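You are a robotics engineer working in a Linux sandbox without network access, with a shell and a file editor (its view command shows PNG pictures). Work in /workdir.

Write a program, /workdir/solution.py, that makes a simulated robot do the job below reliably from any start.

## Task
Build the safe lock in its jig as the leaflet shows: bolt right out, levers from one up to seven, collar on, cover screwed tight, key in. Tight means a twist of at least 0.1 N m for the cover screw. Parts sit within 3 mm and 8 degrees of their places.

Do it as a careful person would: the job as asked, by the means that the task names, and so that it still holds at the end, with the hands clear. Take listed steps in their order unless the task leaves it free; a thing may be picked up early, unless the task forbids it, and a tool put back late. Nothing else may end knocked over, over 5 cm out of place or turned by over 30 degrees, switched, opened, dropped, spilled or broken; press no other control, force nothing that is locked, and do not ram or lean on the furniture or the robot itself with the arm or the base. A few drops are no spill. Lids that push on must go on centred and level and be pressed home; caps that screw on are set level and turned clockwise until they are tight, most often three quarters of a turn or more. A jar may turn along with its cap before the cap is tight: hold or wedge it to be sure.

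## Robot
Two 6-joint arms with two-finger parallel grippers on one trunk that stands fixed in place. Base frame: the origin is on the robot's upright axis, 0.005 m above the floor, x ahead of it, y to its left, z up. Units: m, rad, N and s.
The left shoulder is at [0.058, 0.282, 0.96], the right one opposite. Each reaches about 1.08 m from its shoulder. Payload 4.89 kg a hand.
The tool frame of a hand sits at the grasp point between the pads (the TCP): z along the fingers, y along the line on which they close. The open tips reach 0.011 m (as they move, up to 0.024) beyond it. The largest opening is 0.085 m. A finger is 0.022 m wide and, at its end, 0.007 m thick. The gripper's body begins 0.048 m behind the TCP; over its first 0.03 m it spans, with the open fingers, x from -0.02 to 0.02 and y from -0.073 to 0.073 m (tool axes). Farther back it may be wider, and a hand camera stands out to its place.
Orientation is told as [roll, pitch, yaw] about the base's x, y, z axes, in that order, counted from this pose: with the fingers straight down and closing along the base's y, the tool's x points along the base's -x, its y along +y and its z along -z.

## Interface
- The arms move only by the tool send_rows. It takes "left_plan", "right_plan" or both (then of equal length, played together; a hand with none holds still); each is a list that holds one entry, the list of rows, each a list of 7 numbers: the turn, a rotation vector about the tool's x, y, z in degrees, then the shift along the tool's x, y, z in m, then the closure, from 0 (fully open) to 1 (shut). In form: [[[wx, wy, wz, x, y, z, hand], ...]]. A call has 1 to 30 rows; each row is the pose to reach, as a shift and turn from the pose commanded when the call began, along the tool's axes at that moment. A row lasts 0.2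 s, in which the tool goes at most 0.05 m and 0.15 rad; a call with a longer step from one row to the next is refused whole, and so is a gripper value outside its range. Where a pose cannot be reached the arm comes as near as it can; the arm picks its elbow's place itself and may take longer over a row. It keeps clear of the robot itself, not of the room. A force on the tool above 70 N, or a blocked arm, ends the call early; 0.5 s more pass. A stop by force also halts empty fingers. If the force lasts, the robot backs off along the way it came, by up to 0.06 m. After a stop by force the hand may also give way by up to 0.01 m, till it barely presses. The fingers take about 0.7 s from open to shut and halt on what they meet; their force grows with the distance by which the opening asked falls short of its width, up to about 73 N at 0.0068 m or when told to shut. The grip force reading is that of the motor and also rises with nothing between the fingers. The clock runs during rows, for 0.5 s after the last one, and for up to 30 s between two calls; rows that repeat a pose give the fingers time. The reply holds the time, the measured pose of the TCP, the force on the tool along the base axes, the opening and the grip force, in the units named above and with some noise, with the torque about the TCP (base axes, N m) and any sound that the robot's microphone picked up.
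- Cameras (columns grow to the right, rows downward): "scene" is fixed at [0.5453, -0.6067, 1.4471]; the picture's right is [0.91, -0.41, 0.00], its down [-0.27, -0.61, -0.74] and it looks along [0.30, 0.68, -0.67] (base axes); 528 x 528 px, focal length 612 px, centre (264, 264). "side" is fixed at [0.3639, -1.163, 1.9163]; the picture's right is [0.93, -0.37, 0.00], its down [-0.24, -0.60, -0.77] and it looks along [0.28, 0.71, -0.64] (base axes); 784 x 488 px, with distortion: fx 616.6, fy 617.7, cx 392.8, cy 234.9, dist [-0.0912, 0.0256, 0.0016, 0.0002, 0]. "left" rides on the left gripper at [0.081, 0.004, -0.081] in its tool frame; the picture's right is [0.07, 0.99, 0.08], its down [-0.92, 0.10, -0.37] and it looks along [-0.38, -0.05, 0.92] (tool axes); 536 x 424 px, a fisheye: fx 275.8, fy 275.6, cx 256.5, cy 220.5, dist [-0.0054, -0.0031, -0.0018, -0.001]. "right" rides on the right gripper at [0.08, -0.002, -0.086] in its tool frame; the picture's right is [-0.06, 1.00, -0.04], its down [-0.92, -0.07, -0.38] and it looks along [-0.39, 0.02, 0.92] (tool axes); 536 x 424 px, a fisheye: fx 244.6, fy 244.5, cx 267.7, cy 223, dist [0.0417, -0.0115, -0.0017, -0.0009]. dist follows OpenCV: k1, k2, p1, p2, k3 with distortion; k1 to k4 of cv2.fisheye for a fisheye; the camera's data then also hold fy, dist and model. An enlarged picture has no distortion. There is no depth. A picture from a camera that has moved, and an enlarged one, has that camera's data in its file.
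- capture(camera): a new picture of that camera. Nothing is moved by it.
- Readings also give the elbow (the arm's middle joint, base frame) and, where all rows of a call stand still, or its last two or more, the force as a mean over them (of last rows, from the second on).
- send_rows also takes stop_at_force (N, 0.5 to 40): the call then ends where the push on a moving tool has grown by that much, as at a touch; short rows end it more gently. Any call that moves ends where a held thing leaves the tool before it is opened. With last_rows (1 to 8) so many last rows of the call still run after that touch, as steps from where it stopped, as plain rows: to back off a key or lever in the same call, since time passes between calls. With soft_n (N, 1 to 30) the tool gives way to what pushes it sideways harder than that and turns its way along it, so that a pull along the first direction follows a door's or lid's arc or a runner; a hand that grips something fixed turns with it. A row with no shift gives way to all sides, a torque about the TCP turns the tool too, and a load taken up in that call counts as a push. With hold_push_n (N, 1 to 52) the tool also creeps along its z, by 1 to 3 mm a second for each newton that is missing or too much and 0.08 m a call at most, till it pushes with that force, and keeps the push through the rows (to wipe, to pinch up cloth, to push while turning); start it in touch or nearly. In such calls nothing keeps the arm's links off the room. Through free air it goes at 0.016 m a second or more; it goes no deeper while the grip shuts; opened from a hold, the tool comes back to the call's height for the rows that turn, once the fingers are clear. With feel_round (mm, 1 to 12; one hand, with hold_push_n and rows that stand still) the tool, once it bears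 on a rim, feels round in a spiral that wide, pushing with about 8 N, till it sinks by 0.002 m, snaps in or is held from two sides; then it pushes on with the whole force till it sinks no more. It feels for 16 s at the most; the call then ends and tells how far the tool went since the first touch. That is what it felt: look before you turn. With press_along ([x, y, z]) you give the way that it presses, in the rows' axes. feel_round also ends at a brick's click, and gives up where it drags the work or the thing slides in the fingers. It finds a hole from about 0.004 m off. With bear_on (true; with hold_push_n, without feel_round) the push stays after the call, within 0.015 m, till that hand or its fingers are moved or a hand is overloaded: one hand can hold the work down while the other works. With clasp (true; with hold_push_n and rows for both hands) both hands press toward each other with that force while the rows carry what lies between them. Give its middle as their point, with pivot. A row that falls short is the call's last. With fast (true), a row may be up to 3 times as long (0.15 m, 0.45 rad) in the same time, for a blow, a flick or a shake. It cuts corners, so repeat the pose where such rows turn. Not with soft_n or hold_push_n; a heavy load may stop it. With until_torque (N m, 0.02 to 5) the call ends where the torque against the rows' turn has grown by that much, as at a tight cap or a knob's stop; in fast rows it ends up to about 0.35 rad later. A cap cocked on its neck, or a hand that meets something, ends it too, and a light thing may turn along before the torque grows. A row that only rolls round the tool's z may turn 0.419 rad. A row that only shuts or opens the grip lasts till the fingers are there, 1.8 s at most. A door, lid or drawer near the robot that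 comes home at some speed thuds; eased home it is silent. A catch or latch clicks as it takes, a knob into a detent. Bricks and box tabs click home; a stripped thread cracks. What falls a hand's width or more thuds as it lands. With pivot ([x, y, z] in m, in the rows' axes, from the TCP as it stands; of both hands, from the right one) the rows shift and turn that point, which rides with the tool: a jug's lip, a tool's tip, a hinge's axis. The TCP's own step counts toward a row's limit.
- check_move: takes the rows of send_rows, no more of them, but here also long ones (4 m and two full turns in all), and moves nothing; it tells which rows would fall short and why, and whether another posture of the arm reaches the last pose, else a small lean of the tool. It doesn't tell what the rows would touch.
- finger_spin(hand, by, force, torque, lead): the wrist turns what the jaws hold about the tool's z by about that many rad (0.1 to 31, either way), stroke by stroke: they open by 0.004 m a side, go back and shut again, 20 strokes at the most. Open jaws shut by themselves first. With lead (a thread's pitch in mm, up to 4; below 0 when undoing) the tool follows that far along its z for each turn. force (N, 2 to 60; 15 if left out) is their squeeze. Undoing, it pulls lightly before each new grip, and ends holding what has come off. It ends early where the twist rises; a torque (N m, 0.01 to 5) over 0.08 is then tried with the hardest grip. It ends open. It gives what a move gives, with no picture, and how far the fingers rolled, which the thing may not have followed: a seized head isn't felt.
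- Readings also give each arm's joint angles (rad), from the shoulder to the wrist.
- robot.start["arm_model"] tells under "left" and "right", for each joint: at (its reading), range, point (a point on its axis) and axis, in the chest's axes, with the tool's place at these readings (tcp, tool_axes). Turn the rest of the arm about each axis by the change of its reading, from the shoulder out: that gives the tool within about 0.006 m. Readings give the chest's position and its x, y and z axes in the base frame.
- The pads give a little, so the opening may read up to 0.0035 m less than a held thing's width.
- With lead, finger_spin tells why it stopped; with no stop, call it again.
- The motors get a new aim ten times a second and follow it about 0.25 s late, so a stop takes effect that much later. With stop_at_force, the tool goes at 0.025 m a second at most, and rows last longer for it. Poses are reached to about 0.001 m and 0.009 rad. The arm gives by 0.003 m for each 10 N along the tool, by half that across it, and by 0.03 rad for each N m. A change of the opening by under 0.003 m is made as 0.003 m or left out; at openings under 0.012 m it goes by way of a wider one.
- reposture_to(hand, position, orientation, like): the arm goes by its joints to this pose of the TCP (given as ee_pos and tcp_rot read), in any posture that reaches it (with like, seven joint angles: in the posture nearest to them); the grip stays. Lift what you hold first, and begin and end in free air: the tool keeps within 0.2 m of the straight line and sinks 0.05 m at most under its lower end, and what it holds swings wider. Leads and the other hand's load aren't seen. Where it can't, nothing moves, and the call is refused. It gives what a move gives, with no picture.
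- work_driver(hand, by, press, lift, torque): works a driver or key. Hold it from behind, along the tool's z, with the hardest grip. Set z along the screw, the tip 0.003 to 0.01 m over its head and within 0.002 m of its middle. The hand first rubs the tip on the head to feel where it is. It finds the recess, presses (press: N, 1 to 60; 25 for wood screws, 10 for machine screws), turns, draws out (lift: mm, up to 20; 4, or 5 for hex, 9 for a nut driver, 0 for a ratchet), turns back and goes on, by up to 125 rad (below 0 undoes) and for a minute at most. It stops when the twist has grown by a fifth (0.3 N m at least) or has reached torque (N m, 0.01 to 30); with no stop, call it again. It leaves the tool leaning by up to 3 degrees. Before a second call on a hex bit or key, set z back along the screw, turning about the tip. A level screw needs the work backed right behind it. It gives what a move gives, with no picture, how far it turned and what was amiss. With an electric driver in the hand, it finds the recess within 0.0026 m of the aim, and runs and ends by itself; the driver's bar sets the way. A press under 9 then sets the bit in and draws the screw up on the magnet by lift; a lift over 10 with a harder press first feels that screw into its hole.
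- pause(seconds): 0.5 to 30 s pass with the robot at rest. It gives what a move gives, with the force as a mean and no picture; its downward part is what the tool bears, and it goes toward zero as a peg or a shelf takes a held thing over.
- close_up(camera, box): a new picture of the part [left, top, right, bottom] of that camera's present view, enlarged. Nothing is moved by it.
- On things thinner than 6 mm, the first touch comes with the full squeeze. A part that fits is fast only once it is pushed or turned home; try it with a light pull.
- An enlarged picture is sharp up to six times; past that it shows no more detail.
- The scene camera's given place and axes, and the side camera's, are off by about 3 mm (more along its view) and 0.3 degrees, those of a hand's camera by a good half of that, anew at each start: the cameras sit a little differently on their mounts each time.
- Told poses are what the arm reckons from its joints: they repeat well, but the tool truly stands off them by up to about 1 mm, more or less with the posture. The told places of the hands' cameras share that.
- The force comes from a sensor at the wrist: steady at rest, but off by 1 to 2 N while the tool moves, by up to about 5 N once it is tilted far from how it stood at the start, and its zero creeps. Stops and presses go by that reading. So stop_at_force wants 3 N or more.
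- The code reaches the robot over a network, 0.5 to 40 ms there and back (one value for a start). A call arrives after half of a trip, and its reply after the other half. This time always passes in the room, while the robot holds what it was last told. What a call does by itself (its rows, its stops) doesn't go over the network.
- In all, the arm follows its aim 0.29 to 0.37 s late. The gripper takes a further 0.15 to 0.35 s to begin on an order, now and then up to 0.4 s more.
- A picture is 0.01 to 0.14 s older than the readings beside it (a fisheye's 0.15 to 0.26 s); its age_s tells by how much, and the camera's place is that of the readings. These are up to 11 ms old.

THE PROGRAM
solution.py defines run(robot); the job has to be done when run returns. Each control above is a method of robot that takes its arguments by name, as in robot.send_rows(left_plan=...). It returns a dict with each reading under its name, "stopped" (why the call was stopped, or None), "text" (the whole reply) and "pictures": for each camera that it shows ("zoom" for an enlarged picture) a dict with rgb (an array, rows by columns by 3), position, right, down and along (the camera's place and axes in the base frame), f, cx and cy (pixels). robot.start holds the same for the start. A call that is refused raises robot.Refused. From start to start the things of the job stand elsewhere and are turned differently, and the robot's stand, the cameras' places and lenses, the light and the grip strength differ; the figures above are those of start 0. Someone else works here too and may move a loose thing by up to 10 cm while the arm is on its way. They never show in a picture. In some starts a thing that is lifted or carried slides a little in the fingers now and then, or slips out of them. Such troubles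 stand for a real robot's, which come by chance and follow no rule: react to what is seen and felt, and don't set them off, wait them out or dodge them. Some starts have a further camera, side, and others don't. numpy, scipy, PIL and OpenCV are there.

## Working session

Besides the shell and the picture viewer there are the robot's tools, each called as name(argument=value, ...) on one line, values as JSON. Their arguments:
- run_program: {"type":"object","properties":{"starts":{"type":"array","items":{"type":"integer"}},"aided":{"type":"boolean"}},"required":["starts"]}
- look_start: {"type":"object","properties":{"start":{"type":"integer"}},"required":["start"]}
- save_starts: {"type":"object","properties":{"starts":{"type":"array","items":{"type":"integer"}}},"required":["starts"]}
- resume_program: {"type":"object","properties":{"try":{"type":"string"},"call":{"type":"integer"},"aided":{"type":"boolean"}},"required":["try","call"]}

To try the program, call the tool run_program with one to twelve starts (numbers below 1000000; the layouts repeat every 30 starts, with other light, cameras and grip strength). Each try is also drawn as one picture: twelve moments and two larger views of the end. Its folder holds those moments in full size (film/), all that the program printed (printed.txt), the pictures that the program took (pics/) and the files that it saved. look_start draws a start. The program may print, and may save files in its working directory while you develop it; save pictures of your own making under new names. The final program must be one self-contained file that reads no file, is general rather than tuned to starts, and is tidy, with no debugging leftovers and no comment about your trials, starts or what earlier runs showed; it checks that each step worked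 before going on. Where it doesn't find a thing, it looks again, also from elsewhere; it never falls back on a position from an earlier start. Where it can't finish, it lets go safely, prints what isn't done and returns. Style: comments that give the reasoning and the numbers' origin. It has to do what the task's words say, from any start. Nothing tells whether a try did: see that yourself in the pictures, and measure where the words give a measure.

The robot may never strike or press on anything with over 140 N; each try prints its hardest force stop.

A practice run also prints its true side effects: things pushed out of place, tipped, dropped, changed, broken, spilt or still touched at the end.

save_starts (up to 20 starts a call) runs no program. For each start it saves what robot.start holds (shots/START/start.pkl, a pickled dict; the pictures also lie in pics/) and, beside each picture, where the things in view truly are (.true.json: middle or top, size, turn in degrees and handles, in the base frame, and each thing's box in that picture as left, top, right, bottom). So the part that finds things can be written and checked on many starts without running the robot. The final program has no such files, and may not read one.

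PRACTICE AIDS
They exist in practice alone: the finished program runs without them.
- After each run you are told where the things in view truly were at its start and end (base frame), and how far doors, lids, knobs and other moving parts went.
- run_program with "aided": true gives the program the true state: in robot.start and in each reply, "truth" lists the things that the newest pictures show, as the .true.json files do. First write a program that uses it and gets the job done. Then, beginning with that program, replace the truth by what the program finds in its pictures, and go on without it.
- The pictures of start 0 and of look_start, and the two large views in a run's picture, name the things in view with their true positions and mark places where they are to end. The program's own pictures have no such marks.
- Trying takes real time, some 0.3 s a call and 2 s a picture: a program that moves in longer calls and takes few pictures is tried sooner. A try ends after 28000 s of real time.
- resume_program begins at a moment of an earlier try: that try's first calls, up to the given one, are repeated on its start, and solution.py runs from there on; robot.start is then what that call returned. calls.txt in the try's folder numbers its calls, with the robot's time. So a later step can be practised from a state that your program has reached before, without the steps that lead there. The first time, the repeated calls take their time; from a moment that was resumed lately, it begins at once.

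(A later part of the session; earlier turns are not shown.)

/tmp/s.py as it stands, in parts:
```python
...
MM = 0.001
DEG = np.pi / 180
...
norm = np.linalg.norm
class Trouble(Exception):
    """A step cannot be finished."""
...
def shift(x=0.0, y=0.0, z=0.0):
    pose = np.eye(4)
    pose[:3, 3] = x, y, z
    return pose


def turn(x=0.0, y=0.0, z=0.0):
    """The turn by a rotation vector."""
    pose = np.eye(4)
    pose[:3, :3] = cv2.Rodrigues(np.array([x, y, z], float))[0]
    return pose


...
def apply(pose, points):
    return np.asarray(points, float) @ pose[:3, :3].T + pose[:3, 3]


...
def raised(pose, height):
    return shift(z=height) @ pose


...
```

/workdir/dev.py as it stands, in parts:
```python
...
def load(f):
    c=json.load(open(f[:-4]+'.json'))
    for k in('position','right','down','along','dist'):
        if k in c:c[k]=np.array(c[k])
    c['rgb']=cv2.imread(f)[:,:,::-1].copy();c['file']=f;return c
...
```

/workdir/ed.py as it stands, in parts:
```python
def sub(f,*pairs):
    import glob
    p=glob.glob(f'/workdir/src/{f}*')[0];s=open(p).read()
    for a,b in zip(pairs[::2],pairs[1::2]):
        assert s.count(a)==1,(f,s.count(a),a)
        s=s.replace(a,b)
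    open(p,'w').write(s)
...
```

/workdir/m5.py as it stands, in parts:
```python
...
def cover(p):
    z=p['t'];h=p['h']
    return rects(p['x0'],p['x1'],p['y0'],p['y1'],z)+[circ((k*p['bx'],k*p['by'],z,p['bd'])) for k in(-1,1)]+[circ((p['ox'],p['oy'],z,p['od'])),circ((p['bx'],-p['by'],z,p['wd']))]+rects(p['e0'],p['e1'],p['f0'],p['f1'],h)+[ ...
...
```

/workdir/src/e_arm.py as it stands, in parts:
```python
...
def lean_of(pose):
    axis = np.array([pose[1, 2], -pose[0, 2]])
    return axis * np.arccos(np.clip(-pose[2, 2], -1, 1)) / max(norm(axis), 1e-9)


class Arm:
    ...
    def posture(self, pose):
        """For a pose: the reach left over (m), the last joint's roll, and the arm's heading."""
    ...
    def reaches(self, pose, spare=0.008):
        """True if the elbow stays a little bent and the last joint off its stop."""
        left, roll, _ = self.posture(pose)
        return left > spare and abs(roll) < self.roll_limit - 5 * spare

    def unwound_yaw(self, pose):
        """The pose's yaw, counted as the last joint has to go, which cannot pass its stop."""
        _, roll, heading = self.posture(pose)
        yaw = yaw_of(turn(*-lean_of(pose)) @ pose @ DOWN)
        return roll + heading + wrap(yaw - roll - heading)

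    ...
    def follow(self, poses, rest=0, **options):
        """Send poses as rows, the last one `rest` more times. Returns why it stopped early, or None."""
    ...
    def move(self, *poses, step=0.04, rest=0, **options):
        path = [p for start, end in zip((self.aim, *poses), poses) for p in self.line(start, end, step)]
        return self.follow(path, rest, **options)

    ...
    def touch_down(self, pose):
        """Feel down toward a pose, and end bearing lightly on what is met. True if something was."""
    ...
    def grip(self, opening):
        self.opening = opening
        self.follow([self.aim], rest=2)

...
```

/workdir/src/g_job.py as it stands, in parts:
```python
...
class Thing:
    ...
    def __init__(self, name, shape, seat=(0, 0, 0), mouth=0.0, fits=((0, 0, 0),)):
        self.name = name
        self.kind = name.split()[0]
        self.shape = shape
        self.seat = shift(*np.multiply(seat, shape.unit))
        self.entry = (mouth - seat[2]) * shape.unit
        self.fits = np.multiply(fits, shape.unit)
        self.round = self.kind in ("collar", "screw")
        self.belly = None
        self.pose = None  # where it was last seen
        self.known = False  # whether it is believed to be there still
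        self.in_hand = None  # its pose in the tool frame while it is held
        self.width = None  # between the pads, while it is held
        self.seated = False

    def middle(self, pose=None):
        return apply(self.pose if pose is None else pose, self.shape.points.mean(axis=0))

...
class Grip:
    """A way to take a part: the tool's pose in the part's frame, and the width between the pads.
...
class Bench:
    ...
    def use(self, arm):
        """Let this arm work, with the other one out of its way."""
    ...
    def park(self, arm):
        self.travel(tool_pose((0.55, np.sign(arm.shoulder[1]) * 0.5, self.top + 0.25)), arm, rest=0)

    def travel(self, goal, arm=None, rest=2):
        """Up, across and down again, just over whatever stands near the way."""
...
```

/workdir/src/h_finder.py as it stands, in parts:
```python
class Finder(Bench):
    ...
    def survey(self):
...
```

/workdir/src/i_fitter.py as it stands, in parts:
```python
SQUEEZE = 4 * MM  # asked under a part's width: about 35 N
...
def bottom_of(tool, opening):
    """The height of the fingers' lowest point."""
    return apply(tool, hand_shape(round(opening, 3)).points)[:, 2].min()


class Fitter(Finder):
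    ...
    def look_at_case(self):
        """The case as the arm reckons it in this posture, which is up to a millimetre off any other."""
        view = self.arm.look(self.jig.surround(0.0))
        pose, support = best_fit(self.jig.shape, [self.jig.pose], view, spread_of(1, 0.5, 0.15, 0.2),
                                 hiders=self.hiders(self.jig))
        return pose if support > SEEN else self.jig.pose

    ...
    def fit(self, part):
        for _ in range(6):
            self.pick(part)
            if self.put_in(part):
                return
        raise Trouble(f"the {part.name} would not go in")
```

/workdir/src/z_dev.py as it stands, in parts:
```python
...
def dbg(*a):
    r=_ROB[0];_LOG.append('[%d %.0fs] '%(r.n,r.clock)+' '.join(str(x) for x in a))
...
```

```bash
cd /workdir; cat build.sh resume.py replay.py ed.py; echo ------; cat fits.py ev.py; cat src/x_base.py src/x3.py; ls runs
```

```text
#!/bin/bash
cd /workdir; cat src/[a-w]_*.py src/z_dev.py > solution.py; python3 -m py_compile solution.py
"""python3 resume.py RUN 'checkpoint' [extra.py]: builds solution.py to go on from a checkpoint"""
import sys,pickle,base64,glob,zlib
run=glob.glob('/workdir/runs/'+sys.argv[1])[0];ck=pickle.load(open(run+'/ck.pkl','rb'))[sys.argv[2]];st=pickle.load(open(run+'/rec.pkl','rb'))[0]
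for p in st['pictures'].values():p['rgb']=p['rgb']*0
src=''.join(open(f).read() for f in sorted(glob.glob('/workdir/src/[a-w]_*.py'))+sys.argv[3:])
src+='\nimport pickle,base64,zlib\n_RESUME=pickle.loads(zlib.decompress(base64.b64decode(%r)))\n'%base64.b64encode(zlib.compress(pickle.dumps((st,ck))))+open('/workdir/src/z_dev.py').read()
open('/workdir/solution.py','w').write(src);compile(src,'s','exec');print('call',ck['n'])
"""python3 replay.py RUNDIR [solution file]: runs a program against the recorded replies."""
import pickle,glob,sys,os,cv2,numpy as np
from mont import mont
class End(BaseException):pass
class Replay:
    replay=True
    class Refused(Exception):pass
    def __init__(s,run):
        s.start,s.calls=pickle.load(open(run+'/rec.pkl','rb'));s.i=0
        s.files=[f for f in sorted(glob.glob(run+'/pics/*.png'),key=lambda f:int(os.path.basename(f).split('_')[0]))]
        n=sum(len(c[2].get('pictures',{})) for c in s.calls);s.files=s.files[len(s.files)-n:]
    def __getattr__(s,name):
        def f(**kw):
            if s.i>=len(s.calls) or s.calls[s.i][0]!=name:raise End('replay diverges at call %d: %s'%(s.i+1,name))
            o=s.calls[s.i][2];s.i+=1
            if o.get('refused'):raise s.Refused(o['refused'])
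            for p in o.get('pictures',{}).values():p['file']=s.files.pop(0);p['rgb']=cv2.imread(p['file'])[:,:,::-1].copy()
            return o
        return f
def program(src):
    G={'__name__':'sol'};exec(compile(open(src).read(),src,'exec'),G);return G
def replay(run,src=None):
    run=glob.glob('/workdir/runs/'+run)[0];G=program(src or run+'/solution.py');G['run'](Replay(run));return G
def sub(f,*pairs):
    import glob
    p=glob.glob(f'/workdir/src/{f}*')[0];s=open(p).read()
    for a,b in zip(pairs[::2],pairs[1::2]):
        assert s.count(a)==1,(f,s.count(a),a)
        s=s.replace(a,b)
    open(p,'w').write(s)
def between(f,a,b,new):
    import glob
    p=glob.glob(f'/workdir/src/{f}*')[0];s=open(p).read();i=s.index(a);j=s.index(b,i+1) if b else len(s)
    open(p,'w').write(s[:i]+new+s[j:])
------
"""python3 fits.py RUN out.png cols size i j k ...: overlays of logged fits"""
import sys,pickle,glob,os,cv2,numpy as np
from mont import mont
def draw(run,ids,size):
    run=glob.glob('/workdir/runs/'+run)[0];F=pickle.load(open(run+'/fits.pkl','rb'));st,calls=pickle.load(open(run+'/rec.pkl','rb'))
    files=sorted(glob.glob(run+'/pics/*.png'),key=lambda f:int(os.path.basename(f).split('_')[0]))
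    nums=[i+1 for i,c in enumerate(calls) for _ in c[2].get('pictures',{})];files=dict(zip(nums,files[len(files)-len(nums):]))
    out=[]
    for i in ids:
        if i.startswith('c'):n,who,px=int(i[1:]),'',[]
        else:n,who,px=F[int(i)][:3]
        im=cv2.imread(files[n]);k=size/max(im.shape)
        im=cv2.resize((255*(im/255)**0.75).astype(np.uint8),None,fx=k,fy=k,interpolation=cv2.INTER_AREA if k<1 else cv2.INTER_CUBIC)
        for q in px:
            u,v=np.round((q+.5)*k-.5).astype(int);im[v:v+1,u:u+1]=(255,0,255)
            if size>300:cv2.circle(im,(int(u),int(v)),1,(255,0,255),-1)
        cv2.putText(im,'%s %s'%(i,who),(2,12),0,.4,(0,255,255));out.append(im)
    return out
if __name__=='__main__':
    mont(draw(sys.argv[1],sys.argv[5:],int(sys.argv[4])),sys.argv[2],int(sys.argv[3]))
import sys,re,glob,numpy as np
for f in sorted(glob.glob('/workdir/runs/%s/log.txt'%sys.argv[1])):
    print(f.split('/')[-2])
    for l in open(f):
        l=re.sub(' +',' ',l.rstrip());show='!!' in l and 'torque grew' not in l or 'touched at' in l or 'not spotted' in l or 'REFUSED' in l or 'NOTE' in l
        nums=lambda k:np.array(re.findall(r'\[([-\d\. e]+)\]',l)[k].split(),float)
        if 'in hand' in l:show=abs(nums(0)).max()>1.3 or abs(nums(1)).max()>2.5
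        if 'sup' in l and 'fit#' in l:show=float(re.search(r'sup (\S+)',l)[1])<.58
        if 'gripped' in l:show=abs(nums(0)).max()>6
        if show:print('  ',re.sub(r'; the commanded.*|\([^)]*\) ?|send_rows ','',l)[:120])
import numpy as np, cv2, pickle
from scipy.spatial.transform import Rotation as Rot
R0=np.diag([-1.,1.,-1.])
def rpy2R(r): return Rot.from_euler('xyz',r).as_matrix()@R0
def R2rpy(R): return Rot.from_matrix(R@R0).as_euler('xyz')
class Arm:
    def __init__(s,robot,name):
        s.r=robot;s.n=name;s.upd(robot.start);s.p=s.mp.copy();s.R=s.mR.copy();s.g=float(np.clip(1-s.w/0.085,0,1))
    def upd(s,o):
        s.o=o;s.mp=np.array(o[s.n+'_ee_pos']);s.mR=rpy2R(o[s.n+'_tcp_rot']);s.w=o[s.n+'_gripper_width'];s.F=np.array(o[s.n+'_contact_force'])
    def go(s,p=None,R=None,g=None,v=0.045,w=0.14,hold=0,**kw):
        p=s.p if p is None else np.array(p,float);R=s.R if R is None else R
        if g is not None:s.g=g
        while True:
            d=s.R.T@(p-s.p);rv=Rot.from_matrix(s.R.T@R).as_rotvec()
            n=max(1,int(np.ceil(max(np.linalg.norm(d)/v,np.linalg.norm(rv)/w))))
            m=min(n,30-hold)
            rows=[list(np.degrees(rv*k/n))+list(d*k/n)+[s.g] for k in range(1,m+1)]
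            if m==n: rows+=[rows[-1]]*hold
            o=s.r.send_rows(**{s.n+'_plan':[[list(map(float,x)) for x in rows]]},**kw);s.upd(o)
            if o['stopped']:
                print('STOP',o['stopped']);s.p=s.mp.copy();s.R=s.mR.copy();return o
            s.p=s.p+s.R@d*m/n;s.R=s.R@Rot.from_rotvec(rv*m/n).as_matrix()
            if m==n:return o
def project(c,P):
    P=np.asarray(P,float);d=P-np.asarray(c['position'])
    x=d@np.asarray(c['right']);y=d@np.asarray(c['down']);z=d@np.asarray(c['along'])
    fy=c.get('fy',c['f']);m=c.get('model')
    if m=='fisheye':
        r=np.hypot(x,y)+1e-12;t=np.arctan2(r,z);k=c['dist'];t2=t*t
        s=t*(1+t2*(k[0]+t2*(k[1]+t2*(k[2]+t2*k[3]))))/r;a=x*s;b=y*s
    else:
        a=x/z;b=y/z
        if m=='radial':
            k=c['dist'];r2=a*a+b*b;s=1+r2*(k[0]+r2*(k[1]+r2*k[4]))
            a,b=a*s+2*k[2]*a*b+k[3]*(r2+2*a*a),b*s+k[2]*(r2+2*b*b)+2*k[3]*a*b
    return np.stack([c['f']*a+c['cx'],fy*b+c['cy']],-1)
def camnow(arm):
    c0=arm.r.start['pictures'][arm.n];p0=np.array(arm.r.start[arm.n+'_ee_pos']);Q=arm.mR@rpy2R(arm.r.start[arm.n+'_tcp_rot']).T
    c=dict(c0);c['position']=arm.mp+Q@(c0['position']-p0)
    for k in('right','down','along'):c[k]=Q@c0[k]
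    return c
def zoom(arm,P,rad):
    c=camnow(arm);uv=project(c,P);h=c['f']*rad/np.linalg.norm(np.array(P)-c['position'])
    box=[int(max(0,uv[0]-h)),int(max(0,uv[1]-h)),int(min(536,uv[0]+h)),int(min(424,uv[1]+h))]
    o=arm.r.close_up(camera=arm.n,box=box);z=o['pictures']['zoom'];return z
def run(robot):
    b=Bench(robot);b.use(b.right);v=b.find_jig();b.size_up_jig(v);dbg('scale',b.scale,pstr(b.jig.pose));b.calibrate(True)
    dbg('scale',b.scale,pstr(b.jig.pose),place_of(b.arm.mount_error)*1e3,rotvec_of(b.arm.mount_error)*1e3,'top',b.top)
    b.overlook(apply(b.jig.pose,(0.25,-0.07,0)),0.18)
    b.overlook(apply(b.jig.pose,(0.22,0.075,0)),0.1)
    b.use(b.left)
    dbg('left',pstr(b.jig.pose),place_of(b.arm.mount_error)*1e3,rotvec_of(b.arm.mount_error)*1e3,'top',b.top)
    b.overlook(apply(b.jig.pose,(-0.24,-0.03,0)),0.145)
002_start0
003_start0
005_start0
006_start0
007_start0
008_start1
008_start5
008_start8
009_start0
009_start1
009_start5
009_start8
010_start8
011_start8
012_start10
012_start11
012_start12
012_start2
012_start3
012_start30
012_start4
012_start6
012_start7
012_start9
013_start12
```

View /workdir/start0/pics/000_scene.png

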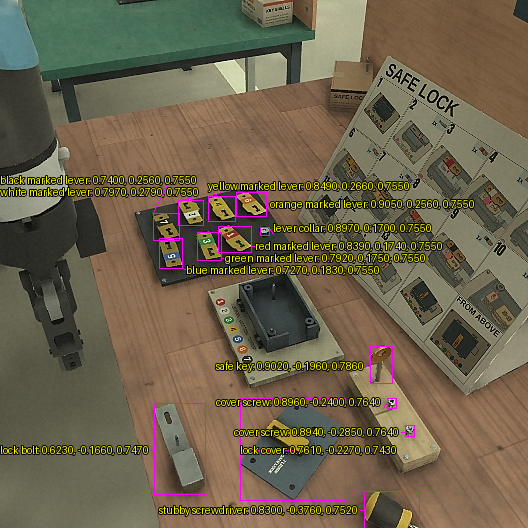

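```bash
cd /workdir && ls runs/012_start4 && grep -n "stroke\|wring\|!!" runs/012_start11/log.txt | cut -c1-170 | head -70
```

```text
calls.txt
ck.pkl
film
film.png
fits.pkl
log.txt
pics
printed.txt
rec.pkl
solution.py
201:[236 367s] strokes right [ 0. -0.] 3.277489286572556 -2.322510713427449
204:[245 387s] stroke gap 1.20>0.20 w 9.7 g 89 turned 0.89 twist 0.00 [ 0.1 -0.8 -0.1]
205:[250 400s]    !! send_rows ['stopped in row 13 (right hand): the torque grew by the amount asked; the commanded pose is now the measured one']
206:[250 400s] stroke gap 0.70>0.00 w 10.0 g 89 turned 1.45 twist 0.00 [-1.3 -0.4  0.2]
207:[255 411s] stroke gap 1.40>0.40 w 10.0 g 88 turned 2.34 twist 0.00 [0.6 3.2 0.3]
208:[260 425s] stroke gap 1.00>0.10 w 10.0 g 89 turned 3.23 twist 0.00 [-0.8 -0.4 -1.6]
209:[265 440s] stroke gap 1.00>0.40 w 10.0 g 88 turned 4.12 twist 0.00 [-0.7 -0.7 -1.7]
210:[270 455s] stroke gap 1.60>0.60 w 9.7 g 89 turned 5.01 twist 0.00 [-0.2 -0.4 -0.1]
211:[275 468s] stroke gap 1.10>0.30 w 9.7 g 89 turned 5.90 twist 0.00 [1.2 3.  0.5]
212:[280 481s]    !! send_rows ['stopped in row 15 (right hand): the torque grew by the amount asked; the commanded pose is now the measured one']
213:[280 481s] stroke gap 1.00>0.50 w 9.7 g 89 turned 6.51 twist 0.00 [-0.2 -0.7 -0.1]
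214:[285 489s]    !! send_rows ['stopped in row 3 (right hand): the torque grew by the amount asked; the commanded pose is now the measured one']
215:[290 493s] wring [0.   0.2  0.32 0.34 0.27 0.21]
216:[290 493s] stroke gap 0.30>0.30 w 9.7 g 88 turned 6.62 twist 0.33 [-0.6  0.   0.9]
217:[292 496s] strokes left [ 0. -0.] 2.491774667125524 -3.108225332874481
220:[302 521s] stroke gap 0.60>0.00 w 10.0 g 88 turned 0.50 twist 0.00 [ 5.8 -1.5 -0.6]
221:[307 534s] stroke gap 1.40>0.60 w 10.0 g 89 turned 1.39 twist 0.00 [ 1.5 -3.4  0.7]
222:[312 545s] stroke gap 0.40>0.20 w 9.7 g 88 turned 1.69 twist 0.00 [3.6 0.4 0.3]
223:[317 556s] stroke gap 1.20>0.30 w 10.0 g 88 turned 2.58 twist 0.00 [ 1.1 -3.6  0. ]
224:[322 568s] stroke gap 0.90>0.10 w 10.0 g 89 turned 3.38 twist 0.00 [ 1.2 -2.1  0. ]
225:[327 581s] stroke gap 1.20>0.50 w 10.0 g 88 turned 4.28 twist 0.00 [ 0.5 -2.9 -0.5]
226:[332 594s] stroke gap 1.30>1.10 w 10.0 g 89 turned 5.17 twist 0.00 [-0.1 -2.6 -0.1]
227:[337 608s] stroke gap 1.00>0.30 w 9.7 g 89 turned 6.06 twist 0.00 [-0.2 -2.9 -0.4]
228:[342 619s]    !! send_rows ['stopped in row 13 (left hand): the torque grew by the amount asked; the commanded pose is now the measured one']
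229:[342 619s] stroke gap 0.80>0.20 w 10.0 g 89 turned 6.55 twist 0.00 [-0.6  1.2  1.1]
230:[346 627s] stroke gap 3.10>3.10 w 0.0 g 79 turned 6.55 twist 0.00 [-1.47  0.21  3.22]
231:[350 633s]    !! send_rows ['stopped in row 3 (left hand): the force on the tool passed its limit at 70 N (the readings are from after the stop); the commanded pose i
232:[350 633s] stroke gap 4.00>4.00 w 0.0 g 70 turned 6.55 twist 0.00 [-0.39  0.75  1.45]
233:[354 638s]    !! send_rows ['stopped in row 1 (left hand): the held thing left the tool; the commanded pose is now the measured one']
234:[354 638s] stroke gap 3.30>3.30 w 0.0 g 78 turned 6.55 twist 0.00 [-0.95 -0.48  2.3 ]
235:[359 644s]    !! send_rows ['stopped in row 2 (left hand): the torque grew by the amount asked; the commanded pose is now the measured one']
236:[359 644s] stroke gap 0.10>0.10 w 10.0 g 88 turned 6.55 twist 0.00 [-0.8  0.   0.4]
237:[363 649s] stroke gap 1.30>1.30 w 5.9 g 86 turned 6.55 twist 0.00 [-0.88 -0.39  0.47]
238:[368 656s]    !! send_rows ['stopped in row 2 (left hand): the torque grew by the amount asked; the commanded pose is now the measured one']
239:[368 656s] stroke gap 0.20>0.30 w 10.0 g 89 turned 6.55 twist 0.00 [ 0.5  0.  -0.1]
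240:[373 662s]    !! send_rows ['stopped in row 2 (left hand): the torque grew by the amount asked; the commanded pose is now the measured one']
241:[377 666s]    !! send_rows ['stopped in row 1 (left hand): the held thing left the tool; the commanded pose is now the measured one']
242:[378 667s]    !! send_rows ['stopped in row 1 (left hand): the held thing left the tool; the commanded pose is now the measured one']
243:[378 667s] wring [0.   0.24 0.03 0.04 0.02 0.03]
244:[378 667s] stroke gap 1.10>3.30 w 0.0 g 62 turned 6.65 twist 0.14 [-0.7 -0.2  0.6]
245:[383 673s]    !! send_rows ['stopped in row 2 (left hand): the torque grew by the amount asked; the commanded pose is now the measured one']
246:[385 675s]    !! send_rows ['stopped in row 1 (left hand): the force on the tool passed its limit at 70 N (the readings are from after the stop); the commanded pose i
247:[388 678s]    !! send_rows ['stopped in row 1 (left hand): the held thing left the tool; the commanded pose is now the measured one']
248:[388 678s] wring [0.   0.26 0.04 0.04 0.03 0.04]
249:[388 678s] stroke gap 0.30>3.60 w 0.0 g 79 turned 6.74 twist 0.15 [ 0.3 -0.6  3.2]
250:[393 684s]    !! send_rows ['stopped in row 2 (left hand): the torque grew by the amount asked; the commanded pose is now the measured one']
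251:[394 685s]    !! send_rows ['stopped in row 1 (left hand): the held thing left the tool; the commanded pose is now the measured one']
252:[395 686s]    !! send_rows ['stopped in row 1 (left hand): the held thing left the tool; the commanded pose is now the measured one']
253:[398 688s] wring [0.   0.01 0.03 0.03 0.01 0.02]
254:[398 688s] stroke gap 1.30>3.40 w 0.0 g 70 turned 6.84 twist 0.03 [0.1 0.  0. ]
255:[402 694s] stroke gap 3.20>3.20 w 0.0 g 79 turned 6.84 twist 0.00 [-1.06  1.08  2.25]
256:[407 701s]    !! send_rows ['stopped in row 2 (left hand): the torque grew by the amount asked; the commanded pose is now the measured one']
257:[408 703s]    !! send_rows ['stopped in row 1 (left hand): the held thing left the tool; the commanded pose is now the measured one']
258:[409 704s]    !! send_rows ['stopped in row 1 (left hand): the held thing left the tool; the commanded pose is now the measured one']
259:[412 706s] wring [0.   0.01 0.03 0.02 0.03 0.03]
260:[412 706s] stroke gap 1.20>3.30 w 0.0 g 70 turned 6.94 twist 0.03 [0.2 0.7 0.2]
261:[417 712s]    !! send_rows ['stopped in row 2 (left hand): the torque grew by the amount asked; the commanded pose is now the measured one']
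262:[417 712s] stroke gap 0.10>0.10 w 9.7 g 89 turned 6.95 twist 0.00 [1.2 0.4 0.2]
263:[422 718s]    !! send_rows ['stopped in row 2 (left hand): the torque grew by the amount asked; the commanded pose is now the measured one']
264:[426 722s]    !! send_rows ['stopped in row 1 (left hand): the held thing left the tool; the commanded pose is now the measured one']
265:[427 723s] wring [0.   0.04 0.05 0.04 0.03 0.03]
266:[427 723s] stroke gap 1.10>3.20 w 0.0 g 68 turned 7.05 twist 0.04 [ 0.5 -0.1 -0.3]
267:[432 730s]    !! send_rows ['stopped in row 2 (left hand): the torque grew by the amount asked; the commanded pose is now the measured one']
268:[437 734s]    !! send_rows ['stopped in row 1 (left hand): the held thing left the tool; the commanded pose is now the measured one']
269:[437 734s] wring [0.   0.04 0.03 0.03 0.05 0.04]
270:[437 734s] stroke gap 1.30>3.40 w 0.0 g 79 turned 7.14 twist 0.04 [-0.5  0.3  1.6]
271:[442 741s]    !! send_rows ['stopped in row 2 (left hand): the torque grew by the amount asked; the commanded pose is now the measured one']
272:[442 741s] stroke gap 0.20>0.30 w 9.7 g 89 turned 7.15 twist 0.00 [ 0.2  0.7 -0.2]
273:[447 747s]    !! send_rows ['stopped in row 2 (left hand): the torque grew by the amount asked; the commanded pose is now the measured one']
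274:[452 751s] wring [0.   0.04 0.04 0.04 0.05 0.05]
```

```bash
cd /workdir && cat > /tmp/a.py <<'E'
import pickle,numpy as np
for run,a,b,side in (('012_start11',296,364,'left'),):
    st,c=pickle.load(open('runs/%s/rec.pkl'%run,'rb'))
    for i in range(a,b):
        n,kw,o=c[i]
        if n!='send_rows':continue
        r=np.array(kw[side+'_plan'][0]);print(i+1,len(r),np.round(r[-1,[2]],0),np.round(r[-1,3:6]*1e3,2),'z %.1f'%(o[side+'_ee_pos'][2]*1e3),np.round(np.array(o[side+'_ee_pos'][:2])*1e3,1),'w %.1f'%(o[side+'_gripper_width']*1e3),o[side+'_contact_force'],o[side+'_torque'][2])
E
python3 /tmp/a.py
```

```text
297 3 [0.] [0.2  1.13 0.56] z 823.6 [859.9  23.7] w 13.5 [0.0, 0.8, -0.1] 0.03
298 19 [0.] [ 0. -0. 22.] z 807.5 [859.9  23.8] w 13.5 [0.3, -0.8, 1.0] 0.04
299 3 [0.] [ 0.  -0.   0.9] z 807.5 [859.9  23.8] w 13.5 [0.4, -0.7, 2.8] 0.04
300 2 [0.] [ 0.   -0.   -1.86] z 808.2 [859.8  23.8] w 13.5 [0.3, -0.6, 0.1] 0.03
301 3 [0.] [ 0. -0.  0.] z 808.1 [859.8  23.7] w 10.0 [0.5, -0.7, 0.1] 0.01
302 11 [-180.] [ 0. -0.  0.] z 807.5 [861.2  22.8] w 10.0 [5.8, -1.5, -0.6] 0.0
303 3 [0.] [-0.  0.  0.] z 807.5 [861.1  22.8] w 14.3 [0.8, 0.6, -0.8] 0.01
304 11 [180.] [-0.  0.  0.] z 808.1 [860.2  24.4] w 14.3 [-0.2, 0.5, -0.3] 0.01
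305 2 [0.] [ 0.  -0.  -0.2] z 808.9 [860.1  24.1] w 14.0 [0.0, 0.1, -0.7] 0.02
306 3 [0.] [ 0. -0.  0.] z 808.9 [859.8  23.8] w 10.0 [-0.2, 0.4, 0.6] 0.0
307 19 [-39.] [ 0. -0.  0.] z 808.1 [859.8  23.3] w 10.0 [1.5, -3.4, 0.7] 0.01
308 3 [0.] [-0. -0. -0.] z 808.7 [859.7  23.5] w 14.0 [0.1, -0.4, -0.2] 0.01
309 19 [39.] [-0. -0. -0.] z 808.1 [860.2  23.7] w 14.0 [0.8, -0.1, -1.0] 0.03
310 2 [0.] [0.  0.  0.2] z 808.2 [860.1  23.5] w 14.0 [0.2, 0.2, -0.1] 0.03
311 3 [0.] [ 0. -0.  0.] z 807.9 [860.   23.7] w 10.0 [-1.2, 0.4, 0.3] 0.02
312 7 [108.] [ 0. -0.  0.] z 807.7 [861.   23.8] w 9.7 [3.6, 0.4, 0.3] 0.03
313 3 [-0.] [ 0. -0.  0.] z 808.7 [860.2  23.6] w 14.3 [0.8, -0.1, -0.6] 0.02
314 7 [-108.] [ 0. -0.  0.] z 808.5 [860.1  23.8] w 14.3 [-0.3, 0.4, -0.7] 0.01
315 2 [0.] [ 0.   0.  -0.3] z 808.5 [860.1  23.8] w 14.3 [-0.3, -0.2, 0.0] 0.0
316 3 [0.] [ 0. -0.  0.] z 808.7 [860.1  23.6] w 10.0 [0.5, -1.4, -0.2] 0.0
317 19 [-39.] [ 0. -0.  0.] z 807.8 [859.9  23.4] w 10.0 [1.1, -3.6, 0.0] 0.03
318 3 [-0.] [ 0. -0.  0.] z 808.5 [860.1  23.6] w 13.5 [0.1, 0.3, -0.8] 0.02
319 19 [39.] [ 0. -0.  0.] z 808.5 [860.3  24. ] w 13.2 [-0.7, 0.0, 0.2] 0.03
320 2 [0.] [ 0.  -0.   0.1] z 808.2 [860.2  23.9] w 13.5 [-0.8, 0.3, -0.2] 0.02
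321 3 [0.] [ 0. -0.  0.] z 808.4 [860.2  23.7] w 10.0 [-0.1, -0.8, -0.5] 0.03
322 17 [-72.] [ 0. -0.  0.] z 807.6 [860.1  23.2] w 10.0 [1.2, -2.1, 0.0] 0.03
323 3 [0.] [ 0. -0.  0.] z 808.7 [859.9  23.8] w 14.3 [-1.0, -0.3, -0.6] 0.04
324 17 [72.] [ 0. -0.  0.] z 808.5 [860.   23.8] w 14.3 [-0.3, -0.2, -0.4] 0.02
325 2 [0.] [ 0.    0.   -0.05] z 808.5 [860.   23.7] w 14.3 [-0.1, 0.0, -0.9] 0.02
326 3 [0.] [ 0. -0.  0.] z 808.7 [859.9  23.4] w 10.0 [-0.4, -1.2, 0.3] 0.01
327 19 [-39.] [ 0. -0.  0.] z 808.0 [859.8  23.3] w 10.0 [0.5, -2.9, -0.5] 0.03
328 3 [0.] [0. 0. 0.] z 808.4 [859.9  23.8] w 14.0 [-0.5, -0.1, 0.3] 0.01
329 19 [39.] [0. 0. 0.] z 809.1 [859.7  24. ] w 14.0 [0.3, -0.6, -0.1] 0.01
330 2 [0.] [0.  0.  0.1] z 808.8 [859.7  23.9] w 14.0 [-0.1, -0.1, 0.1] 0.01
331 3 [0.] [ 0. -0.  0.] z 808.8 [859.7  23.9] w 10.0 [-0.3, -0.9, 0.2] 0.01
332 19 [-39.] [ 0. -0.  0.] z 808.6 [859.5  23.6] w 10.0 [-0.1, -2.6, -0.1] 0.03
333 3 [-0.] [-0. -0.  0.] z 808.5 [859.6  23.9] w 14.3 [-0.2, -0.1, 0.4] 0.02
334 19 [39.] [-0. -0.  0.] z 807.9 [860.1  23.9] w 14.3 [-0.5, -0.3, -0.2] 0.01
335 2 [0.] [-0.    0.    0.15] z 808.6 [860.1  23.8] w 14.3 [-0.4, -0.7, -0.5] 0.03
336 3 [0.] [ 0. -0.  0.] z 808.5 [860.   23.6] w 9.7 [-1.0, -1.7, -0.5] 0.02
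337 19 [-39.] [ 0. -0.  0.] z 807.8 [859.7  23.3] w 9.7 [-0.2, -2.9, -0.4] 0.02
338 3 [-0.] [ 0. -0.  0.] z 808.5 [860.   23.6] w 14.0 [-0.3, 0.2, -0.7] 0.01
339 19 [39.] [ 0. -0.  0.] z 808.3 [859.9  23.7] w 14.0 [-1.2, -0.3, 0.5] 0.0
340 2 [0.] [0. 0. 0.] z 808.2 [859.9  23.8] w 14.0 [0.0, 0.0, 0.2] 0.02
341 3 [0.] [ 0. -0.  0.] z 808.3 [859.9  23.5] w 10.0 [-0.3, -0.9, 0.9] 0.01
342 15 [-108.] [ 0. -0.  0.] z 807.7 [860.9  23.3] w 10.0 [-0.6, 1.2, 1.1] -0.1
343 3 [0.] [ 0. -0.  0.] z 807.7 [860.9  23.3] w 13.2 [0.0, 0.1, -0.3] 0.02
344 11 [-175.] [ 0. -0.  0.] z 807.6 [861.   23.5] w 13.2 [-0.6, -0.2, 0.3] 0.03
345 2 [0.] [-0.9   0.35 -0.91] z 808.6 [859.9  23.2] w 13.2 [-0.3, 0.0, -0.3] 0.03
346 3 [0.] [ 0. -0.  0.] z 810.6 [859.5  22.7] w 0.0 [-2.7, -0.3, 5.1] 0.03
347 3 [0.] [ 0. -0.  0.] z 810.7 [859.5  22.7] w 14.0 [-0.5, -0.4, 0.0] 0.02
348 1 [0.] [ 0. -0.  0.] z 810.7 [859.5  22.7] w 14.0 [-0.6, -0.4, 0.0] 0.02
349 2 [0.] [ 0.  -0.   0.3] z 808.7 [860.1  24.2] w 14.0 [-0.6, 0.5, 0.1] 0.03
350 3 [0.] [ 0. -0.  0.] z 811.5 [860.2  23.8] w 0.0 [0.0, 0.2, -0.9] 0.03
351 3 [0.] [-0.  0.  0.] z 812.3 [860.2  23.8] w 14.0 [0.0, 0.5, -0.8] 0.02
352 1 [0.] [-0.  0.  0.] z 812.4 [860.2  23.8] w 14.0 [-0.4, 0.3, -0.4] 0.0
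353 2 [0.] [-0.08  0.31  3.5 ] z 808.7 [860.   23.8] w 14.0 [-0.5, -0.6, 0.3] 0.03
354 3 [0.] [ 0. -0.  0.] z 810.8 [859.9  23.7] w 0.0 [-0.1, -0.1, 1.4] 0.04
355 3 [0.] [-0.  0.  0.] z 810.8 [859.9  23.8] w 14.0 [-0.2, 0.2, 0.4] 0.03
356 1 [-0.] [-0.  0.  0.] z 810.8 [859.9  23.8] w 14.0 [-0.2, 0.2, 0.2] 0.03
357 2 [0.] [0.12 0.08 3.1 ] z 807.6 [859.8  23.6] w 14.0 [-0.4, -0.2, 0.4] 0.04
358 3 [0.] [ 0. -0.  0.] z 807.6 [859.8  23.6] w 10.0 [0.4, -0.5, 0.5] 0.02
359 3 [34.] [ 0. -0.  0.] z 807.6 [859.8  23.7] w 10.0 [-0.8, 0.0, 0.4] -0.12
360 3 [0.] [-0.  0.  0.] z 807.7 [859.8  23.7] w 13.5 [0.0, 0.0, -0.3] 0.02
361 1 [-1.] [-0.  0.  0.] z 807.7 [859.8  23.7] w 13.5 [-0.4, -0.5, -0.4] 0.03
362 2 [-0.] [ 0.21  0.   -0.55] z 808.5 [859.8  23.6] w 13.2 [-0.9, -0.1, -0.3] 0.03
363 3 [0.] [ 0. -0.  0.] z 808.8 [859.8  23.5] w 5.9 [-3.4, 0.7, 6.4] 0.08
364 3 [0.] [ 0. -0.  0.] z 810.6 [859.8  23.7] w 14.0 [-0.2, -0.1, -0.1] 0.02
```

```bash
cd /workdir && cat > src/k_screws.py <<'E'


# ---------------------------------------------------------------- the cover screws

PITCH = 1.0 * MM
# Squeezes and twists (N m) to wring a screw with. 0.1 N m is asked for and the sensor's noise is about
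# 0.02. Hard pads tend to jump off the low head, so each grade serves only if the one before it slips.
WRINGS = ((5.5 * MM, 0.18), (6.5 * MM, 0.18), (10 * MM, 0.16), (10 * MM, 0.13))


class Builder(Fitter):
    """Screwing the cover down with the fingers, whose pads carry up to about 0.25 N m on a head.

    The seated head stands only 4 mm high: tips a millimetre over the cover slide off it, and tips that
    the thread draws onto the cover rub and feign tightness. So the cover's height is felt first, each
    stroke ends before the gap under the tips is used up, and only a fresh grip may prove tightness.
    """

    def plan_strokes(self, spot, width):
        """The arm, its grip, and the yaws between which it can turn a screw, the larger first.

        An upright hand has nearly a whole turn. Farther away it has to lean, and has less.
        """
        for pitch in np.array([0, -5, -8, -12, -18]) * DEG:
            # A leaning pad takes the head near its lower corner.
            grip = Grip(np.zeros(3), 0.0, width, 0, pitch).tool @ shift(x=-6 * MM * bool(pitch))
            grip = raised(grip, -bottom_of(grip, width))
            options = []
            for arm in (self.arm, self.left, self.right):
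                yaws = arm.posture(shift(*spot) @ grip)[2] + np.arange(-2.8, 2.81, 0.1)
                able = [arm.reaches(shift(*spot) @ turn(z=yaw) @ grip) for yaw in yaws]
                for ok, run in itertools.groupby(zip(able, yaws), key=lambda pair: pair[0]):
                    run = [yaw for _, yaw in run]
                    options.append((ok * len(run), arm, run[-1], run[0]))
            count, arm, first, last = max(options, key=lambda option: option[0])
            if count > 15:
                return arm, grip, first, last
        raise Trouble("a screw is out of reach")

    def swing(self, spot, angle, step=0.3, **options):
        """Turn the hand clockwise about the vertical through a spot. Returns why it stopped early, or None."""
        arm = self.arm
        if norm(lean_of(arm.aim)) < 2 * DEG:  # only a pure roll may have long rows
            rows = [arm.aim @ turn(z=a) for a in np.linspace(0, angle, int(abs(angle) / step) + 2)[1:]]
        else:
            rows = [shift(*spot) @ turn(z=-a) @ shift(*-spot) @ arm.aim
                    for a in np.linspace(0, angle, int(abs(angle) / min(step, 0.135)) + 2)[1:]]
        return arm.follow(rows, **options)

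    def take_head(self, screw, on_cover, gap, squeeze):
        """Grip the head with the tips about a gap over the cover. Returns the true gap, or None with no hold."""
        arm, height = self.arm, gap
        for _ in range(4):  # the arm lands up to half a millimetre off
            arm.move(raised(on_cover, 3 * MM), raised(on_cover, height), step=0.004, rest=1)
            miss = (arm.pose - on_cover)[2, 3] - gap
            if abs(miss) < 0.15 * MM + 0.3 * gap:
                break
            height -= 0.5 * miss
        stopped = arm.grip(max(0.0, screw.width - squeeze))
        dbg('  head gap %.2f>%.2f w %.1f g %.0f' % ((miss + gap) / MM, (arm.pose - on_cover)[2, 3] / MM, arm.width / MM, arm.reply[arm.side + '_grip_force']), arm.force)
        if stopped or arm.width < screw.width - 2 * MM:
            arm.grip(screw.width + 4 * MM)
            return None
        return (arm.pose - on_cover)[2, 3]

    def stroke(self, screw, spot, angle, twist, step=0.3):
        """Turn a gripped head by an angle or up to a twist, and let go.

        Returns how far the hand turned and the twist that it met.
        """
        arm = self.arm
        yaw, free = arm.unwound_yaw(arm.pose), arm.torque[2]
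        stopped = self.swing(spot, angle, step, until_torque=twist)
        result = yaw - arm.unwound_yaw(arm.pose), twist if "torque" in (stopped or "") else arm.torque[2] - free
        dbg('  stroke %.2f of %.2f twist %.2f w %.1f' % (result[0], angle, result[1], arm.width / MM), arm.force)
        arm.grip(screw.width + 4 * MM)
        return result

    def tighten(self, screw):
        """Run a screw down stroke by stroke, until the wrist feels it tight."""
        screw.width = 10.2 * self.unit
        spot = apply(self.jig.pose @ screw.seat, (0, 0, screw.entry))
        arm, grip, first, last = self.plan_strokes(spot, screw.width)
        dbg('strokes', arm.side, lean_of(grip), first, last)
        self.use(arm)
        arm.opening = screw.width + 4 * MM
        self.travel(raised(shift(*spot) @ turn(z=(first + last) / 2) @ grip, 0.018))
        spot = apply(self.look_at_case() @ screw.seat, (0, 0, screw.entry))
        on_cover = shift(*spot) @ turn(z=first) @ grip
        self.swing(spot, (last - first) / 2)
        arm.move(raised(on_cover, 0.018), rest=2)
        if not arm.touch_down(raised(on_cover, -0.004)) or abs((arm.pose - on_cover)[2, 3]) > 2.5 * MM:
            raise Trouble(f"the cover was not felt beside {screw.name}")
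        on_cover[2, 3] = arm.pose[2, 3]

        turns, slips = 0.0, 0
        for _ in range(70):
            nearly_home = turns > 5  # a loose screw stands over 5 mm proud
            gap = self.take_head(screw, on_cover, (0.6 if nearly_home else 1.3) * MM, SQUEEZE)
            if gap is not None:
                angle = np.clip(2 * np.pi * (gap - 0.2 * MM) / PITCH, 0.6, first - last)
                angle, twist = self.stroke(screw, spot, angle, 0.09)
                self.swing(spot, arm.unwound_yaw(arm.aim) - first)
                turns += angle / (2 * np.pi)
                dbg('turns %.2f' % turns)
                if twist < 0.05 and turns < 7.5:
                    continue
            squeeze, tight = WRINGS[min(slips, len(WRINGS) - 1)]
            if self.take_head(screw, on_cover, 0.35 * MM, squeeze) is not None:
                _, twist = self.stroke(screw, spot, 0.4, tight, step=0.04)
                screw.tight = twist >= tight
                slips += twist > 0.06
            if screw.tight or slips > 8 or turns > 14:
                break
        arm.move(raised(arm.aim, 0.018), step=0.008, rest=2)
E
python3 - <<'E'
from ed import *
sub('e_','''        self.opening = opening
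        self.follow([self.aim], rest=2)''','''        self.opening = opening
        return self.follow([self.aim], rest=2)''')
sub('g_','''        self.seated = False

    def middle''','''        self.seated = False
        self.tight = False

    def middle''')
E
cat > src/m_run.py <<'E'


def run(robot):
    job = Builder(robot)
    job.survey()
    for part in job.parts[:-1]:
        job.fit(part)
    for screw in job.screws:
        job.tighten(screw)
        print(screw.name, screw.tight)
    job.fit(job.key)
    job.park(job.arm)
E
python3 resume.py 012_start11 'after screw 2'
```

```text
call 236
```

resume_program(try="012_start11", call=236)

```text
start 11: the program ran to its end; ended at 710 s after 154 calls; force stops 0; side effects: none; picture: runs/014_start11/film.png
truly, at the start (base frame, m): red marked lever middle [0.743, 0.246, 0.76], turned -95.0 degrees; white marked lever middle [0.791, 0.361, 0.76], turned -84.0 degrees; green marked lever middle [0.805, 0.276, 0.76], turned -72.0 degrees; yellow marked lever middle [0.687, 0.35, 0.76], turned -83.0 degrees; blue marked lever middle [0.849, 0.367, 0.76], turned -84.0 degrees; orange marked lever middle [0.736, 0.355, 0.76], turned -84.0 degrees; black marked lever middle [0.692, 0.25, 0.76], turned -84.0 degrees; lever collar middle [0.861, 0.267, 0.761], turned -84.0 degrees; lock bolt middle [0.671, -0.234, 0.752], turned -85.0 degrees; lock cover middle [0.789, -0.163, 0.748], turned -90.0 degrees; safe key middle [0.925, -0.096, 0.789], turned -84.0 degrees; cover screw middle [0.925, -0.138, 0.768], turned -84.0 degrees; cover screw middle [0.929, -0.18, 0.768], turned -84.0 degrees; stubby screwdriver middle [0.887, -0.3, 0.756], turned 68.0 degrees
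truly, at the end (base frame, m): red marked lever middle [0.831, 0.078, 0.76], turned -84.0 degrees; white marked lever middle [0.83, 0.078, 0.762], turned -84.0 degrees; green marked lever middle [0.833, 0.078, 0.764], turned -83.0 degrees; yellow marked lever middle [0.831, 0.078, 0.767], turned -83.0 degrees; blue marked lever middle [0.832, 0.077, 0.769], turned -84.0 degrees; orange marked lever middle [0.831, 0.077, 0.771], turned -84.0 degrees; black marked lever middle [0.832, 0.077, 0.774], turned -84.0 degrees; lever collar middle [0.831, 0.102, 0.777], turned 135.0 degrees; lock bolt middle [0.836, 0.053, 0.767], turned -84.0 degrees; lock cover middle [0.827, 0.068, 0.787], turned -84.0 degrees; safe key middle [0.806, 0.066, 0.798], turned -84.0 degrees; cover screw middle [0.794, 0.111, 0.778], turned 74.0 degrees; cover screw middle [0.86, 0.024, 0.778], turned 11.0 degrees
screw 1 True
screw 2 True
```

```bash
cd /workdir && grep "stroke\|head gap\|turns\|!!" runs/014_start11/log.txt | grep -v "torque grew" | sed 's/\[[0-9]* [0-9]*s\]//; s/  */ /g; s/\[.*\]//' | tr '\n' '|' | sed 's/| head/\n head/g'; python3 resume.py 012_start3 'after screw 2'
```

```text
 strokes right  3.277489286572556 -2.322510713427449
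 head gap 1.30>1.40 w 9.7 g 58 | stroke 5.60 of 5.60 twist -0.02 w 9.7 | turns 0.89
 head gap 1.40>1.40 w 10.0 g 34 | stroke 5.60 of 5.60 twist 0.00 w 10.0 | turns 1.78
 head gap 1.50>1.60 w 10.0 g 31 | stroke 5.60 of 5.60 twist 0.00 w 10.0 | turns 2.67
 head gap 1.70>1.60 w 10.0 g 30 | stroke 5.60 of 5.60 twist 0.02 w 9.7 | turns 3.56
 head gap 1.10>1.20 w 10.0 g 27 | stroke 5.60 of 5.60 twist 0.00 w 10.0 | turns 4.45
 head gap 1.30>1.40 w 9.7 g 25 | stroke 5.59 of 5.60 twist 0.01 w 9.7 | turns 5.34
 head gap 0.60>0.60 w 10.0 g 25 | stroke 2.52 of 2.51 twist 0.00 w 10.0 | turns 5.75
 head gap 0.50>0.50 w 9.7 g 27 | stroke 1.89 of 1.88 twist -0.03 w 9.7 | turns 6.05
 head gap 0.70>0.80 w 9.7 g 29 | stroke 3.05 of 3.77 twist 0.09 w 9.7 | turns 6.53
 head gap 0.40>0.40 w 9.7 g 44 | stroke 0.07 of 0.40 twist 0.18 w 9.7 | strokes left  2.491774667125524 -3.108225332874481
 head gap 1.30>1.40 w 10.0 g 30 | stroke 5.60 of 5.60 twist -0.01 w 10.0 | turns 0.89
 head gap 0.80>0.80 w 10.0 g 29 | stroke 3.78 of 3.77 twist 0.01 w 9.7 | turns 1.49
 head gap 0.90>0.90 w 10.0 g 27 | stroke 4.40 of 4.40 twist 0.00 w 10.0 | turns 2.19
 head gap 1.30>1.20 w 10.0 g 29 | stroke 5.60 of 5.60 twist -0.01 w 10.0 | turns 3.08
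 head gap 1.20>1.20 w 10.0 g 58 | stroke 5.61 of 5.60 twist 0.01 w 10.0 | turns 3.98
 head gap 0.80>0.80 w 10.0 g 33 | stroke 3.77 of 3.77 twist 0.01 w 10.0 | turns 4.58
 head gap 0.90>0.90 w 10.0 g 60 | stroke 4.41 of 4.40 twist -0.01 w 10.0 | turns 5.28
 head gap 0.90>0.90 w 9.7 g 58 | stroke 4.40 of 4.40 twist 0.01 w 9.7 | turns 5.98
 head gap 0.30>0.40 w 10.0 g 33 | stroke 1.26 of 1.26 twist -0.01 w 10.0 | turns 6.18
 head gap 0.40>0.50 w 9.7 g 30 | stroke 1.89 of 1.88 twist -0.01 w 9.7 | turns 6.48
 head gap 0.60>0.50 w 10.0 g 29 | stroke 0.39 of 1.88 twist 0.09 w 9.7 | turns 6.54
 head gap 0.30>0.30 w 9.7 g 40 | stroke 0.40 of 0.40 twist 0.09 w 9.7 
 head gap 0.30>0.20 w 10.0 g 32 | stroke 0.29 of 0.60 twist 0.09 w 9.7 | turns 6.59
 head gap 0.30>0.30 w 10.0 g 64 | stroke 0.29 of 0.40 twist 0.18 w 9.7 |call 225
```

```bash
cd /workdir && cat > /tmp/a.py <<'E'
import pickle,numpy as np,sys
st,c=pickle.load(open('runs/%s/rec.pkl'%sys.argv[1],'rb'))
for j,(n,kw,o) in enumerate(c):
  if kw.get('until_torque',0)>0.1 or (kw.get('until_torque') and o['stopped']):
    for i in (j-1,j,j+1):
        n,kw,o=c[i];side='left' if 'left_plan' in kw else 'right'
        r=np.array(kw[side+'_plan'][0]);print(i+1,len(r),np.round(r[-1,[2]],0),'z %.1f'%(o[side+'_ee_pos'][2]*1e3),o[side+'_tcp_rot'][2],'w %.1f'%(o[side+'_gripper_width']*1e3),o[side+'_grip_force'],o[side+'_contact_force'],o[side+'_torque'],(o['stopped'] or '')[:20])
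    print()
print(o.keys())
E
python3 /tmp/a.py 014_start11
```

```text
48 3 [0.] z 807.9 -3.007 w 9.7 29.1 [-0.1, -0.4, 0.2] [0.09, 0.01, 0.0] 
49 13 [-144.] z 807.6 0.227 w 9.7 29.3 [-1.3, -1.0, 0.6] [0.03, -0.1, -0.1] stopped in row 13 (r
50 3 [0.] z 807.6 0.241 w 13.5 0.0 [-0.4, 0.0, 0.6] [-0.01, -0.06, 0.01] 

53 3 [0.] z 807.5 -3.004 w 9.7 44.4 [0.2, -1.5, 0.3] [-0.03, -0.01, 0.0] 
54 11 [23.] z 807.5 -3.075 w 9.7 44.8 [0.6, -0.9, 0.2] [0.07, 0.08, 0.02] stopped in row 3 (ri
55 3 [-0.] z 807.4 -3.075 w 13.5 0.0 [0.1, -0.5, 0.2] [0.06, 0.02, 0.01] 

116 3 [0.] z 807.9 2.494 w 10.0 29.3 [-1.0, -0.1, -0.1] [-0.13, -0.01, 0.02] 
117 7 [108.] z 807.9 2.102 w 9.7 32.4 [-0.9, 0.2, 0.4] [-0.05, -0.07, 0.01] stopped in row 4 (le
118 3 [0.] z 807.8 2.105 w 14.0 0.0 [-0.4, -0.1, 0.4] [0.02, -0.07, 0.02] 

121 3 [0.] z 807.7 2.494 w 9.7 40.3 [-1.1, -0.8, -0.1] [-0.02, -0.08, 0.05] 
122 11 [23.] z 807.7 2.098 w 9.7 39.8 [-0.7, 0.3, -0.7] [-0.05, -0.15, 0.14] 
123 3 [-0.] z 807.7 2.089 w 13.2 0.0 [-0.6, 0.2, -1.1] [-0.01, -0.08, 0.01] 

127 3 [0.] z 807.6 2.489 w 10.0 31.7 [0.5, 1.2, -0.5] [-0.08, -0.09, 0.01] 
128 3 [34.] z 807.6 2.201 w 9.7 32.3 [-0.4, 0.4, -0.4] [0.01, -0.17, -0.05] stopped in row 3 (le
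129 3 [-0.] z 807.6 2.201 w 13.5 0.1 [-0.5, 0.0, -0.2] [0.0, -0.07, 0.02] 

132 3 [0.] z 807.7 2.492 w 10.0 64.3 [0.0, -0.4, -0.2] [-0.03, -0.03, 0.02] 
133 11 [23.] z 807.8 2.204 w 9.7 65.2 [0.6, 0.2, -0.4] [0.03, 0.11, -0.02] stopped in row 9 (le
134 3 [0.] z 807.7 2.204 w 14.3 0.1 [0.4, -0.1, -0.6] [0.02, 0.05, 0.03] 

dict_keys(['stopped', 'text', 'clock', 'left_ee_pos', 'left_tcp_rot', 'left_contact_force', 'left_torque', 'left_gripper_width', 'left_grip_force', 'left_joint angles', 'left_elbow', 'right_ee_pos', 'right_tcp_rot', 'right_contact_force', 'right_torque', 'right_gripper_width', 'right_grip_force', 'right_joint angles', 'right_elbow', "right joints allow a turn about the tool's z of", 'chest position', 'chest axes', 'pictures'])
```

```bash
cd /workdir && python3 - <<'E'
from ed import *
sub('k_','((5.5 * MM, 0.18), (6.5 * MM, 0.18), (10 * MM, 0.16), (10 * MM, 0.13))','((6.5 * MM, 0.2), (7.5 * MM, 0.2), (10 * MM, 0.17), (10 * MM, 0.14))')
E
cat > sl.sh <<'E'
grep "stroke\|head gap\|turns\|!!" runs/$1/log.txt | grep -v "torque grew" | sed 's/\[[0-9]* [0-9]*s\]//; s/  */ /g; s/\[[-0-9. ]*\]$//; s/head gap//; s/stroke //; s/twist /T/' | tr '\n' '|' | sed 's/|  /\n /g' | cut -c1-200
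E
chmod +x sl.sh; python3 resume.py 012_start3 'after screw 2'
```

```text
call 225
```

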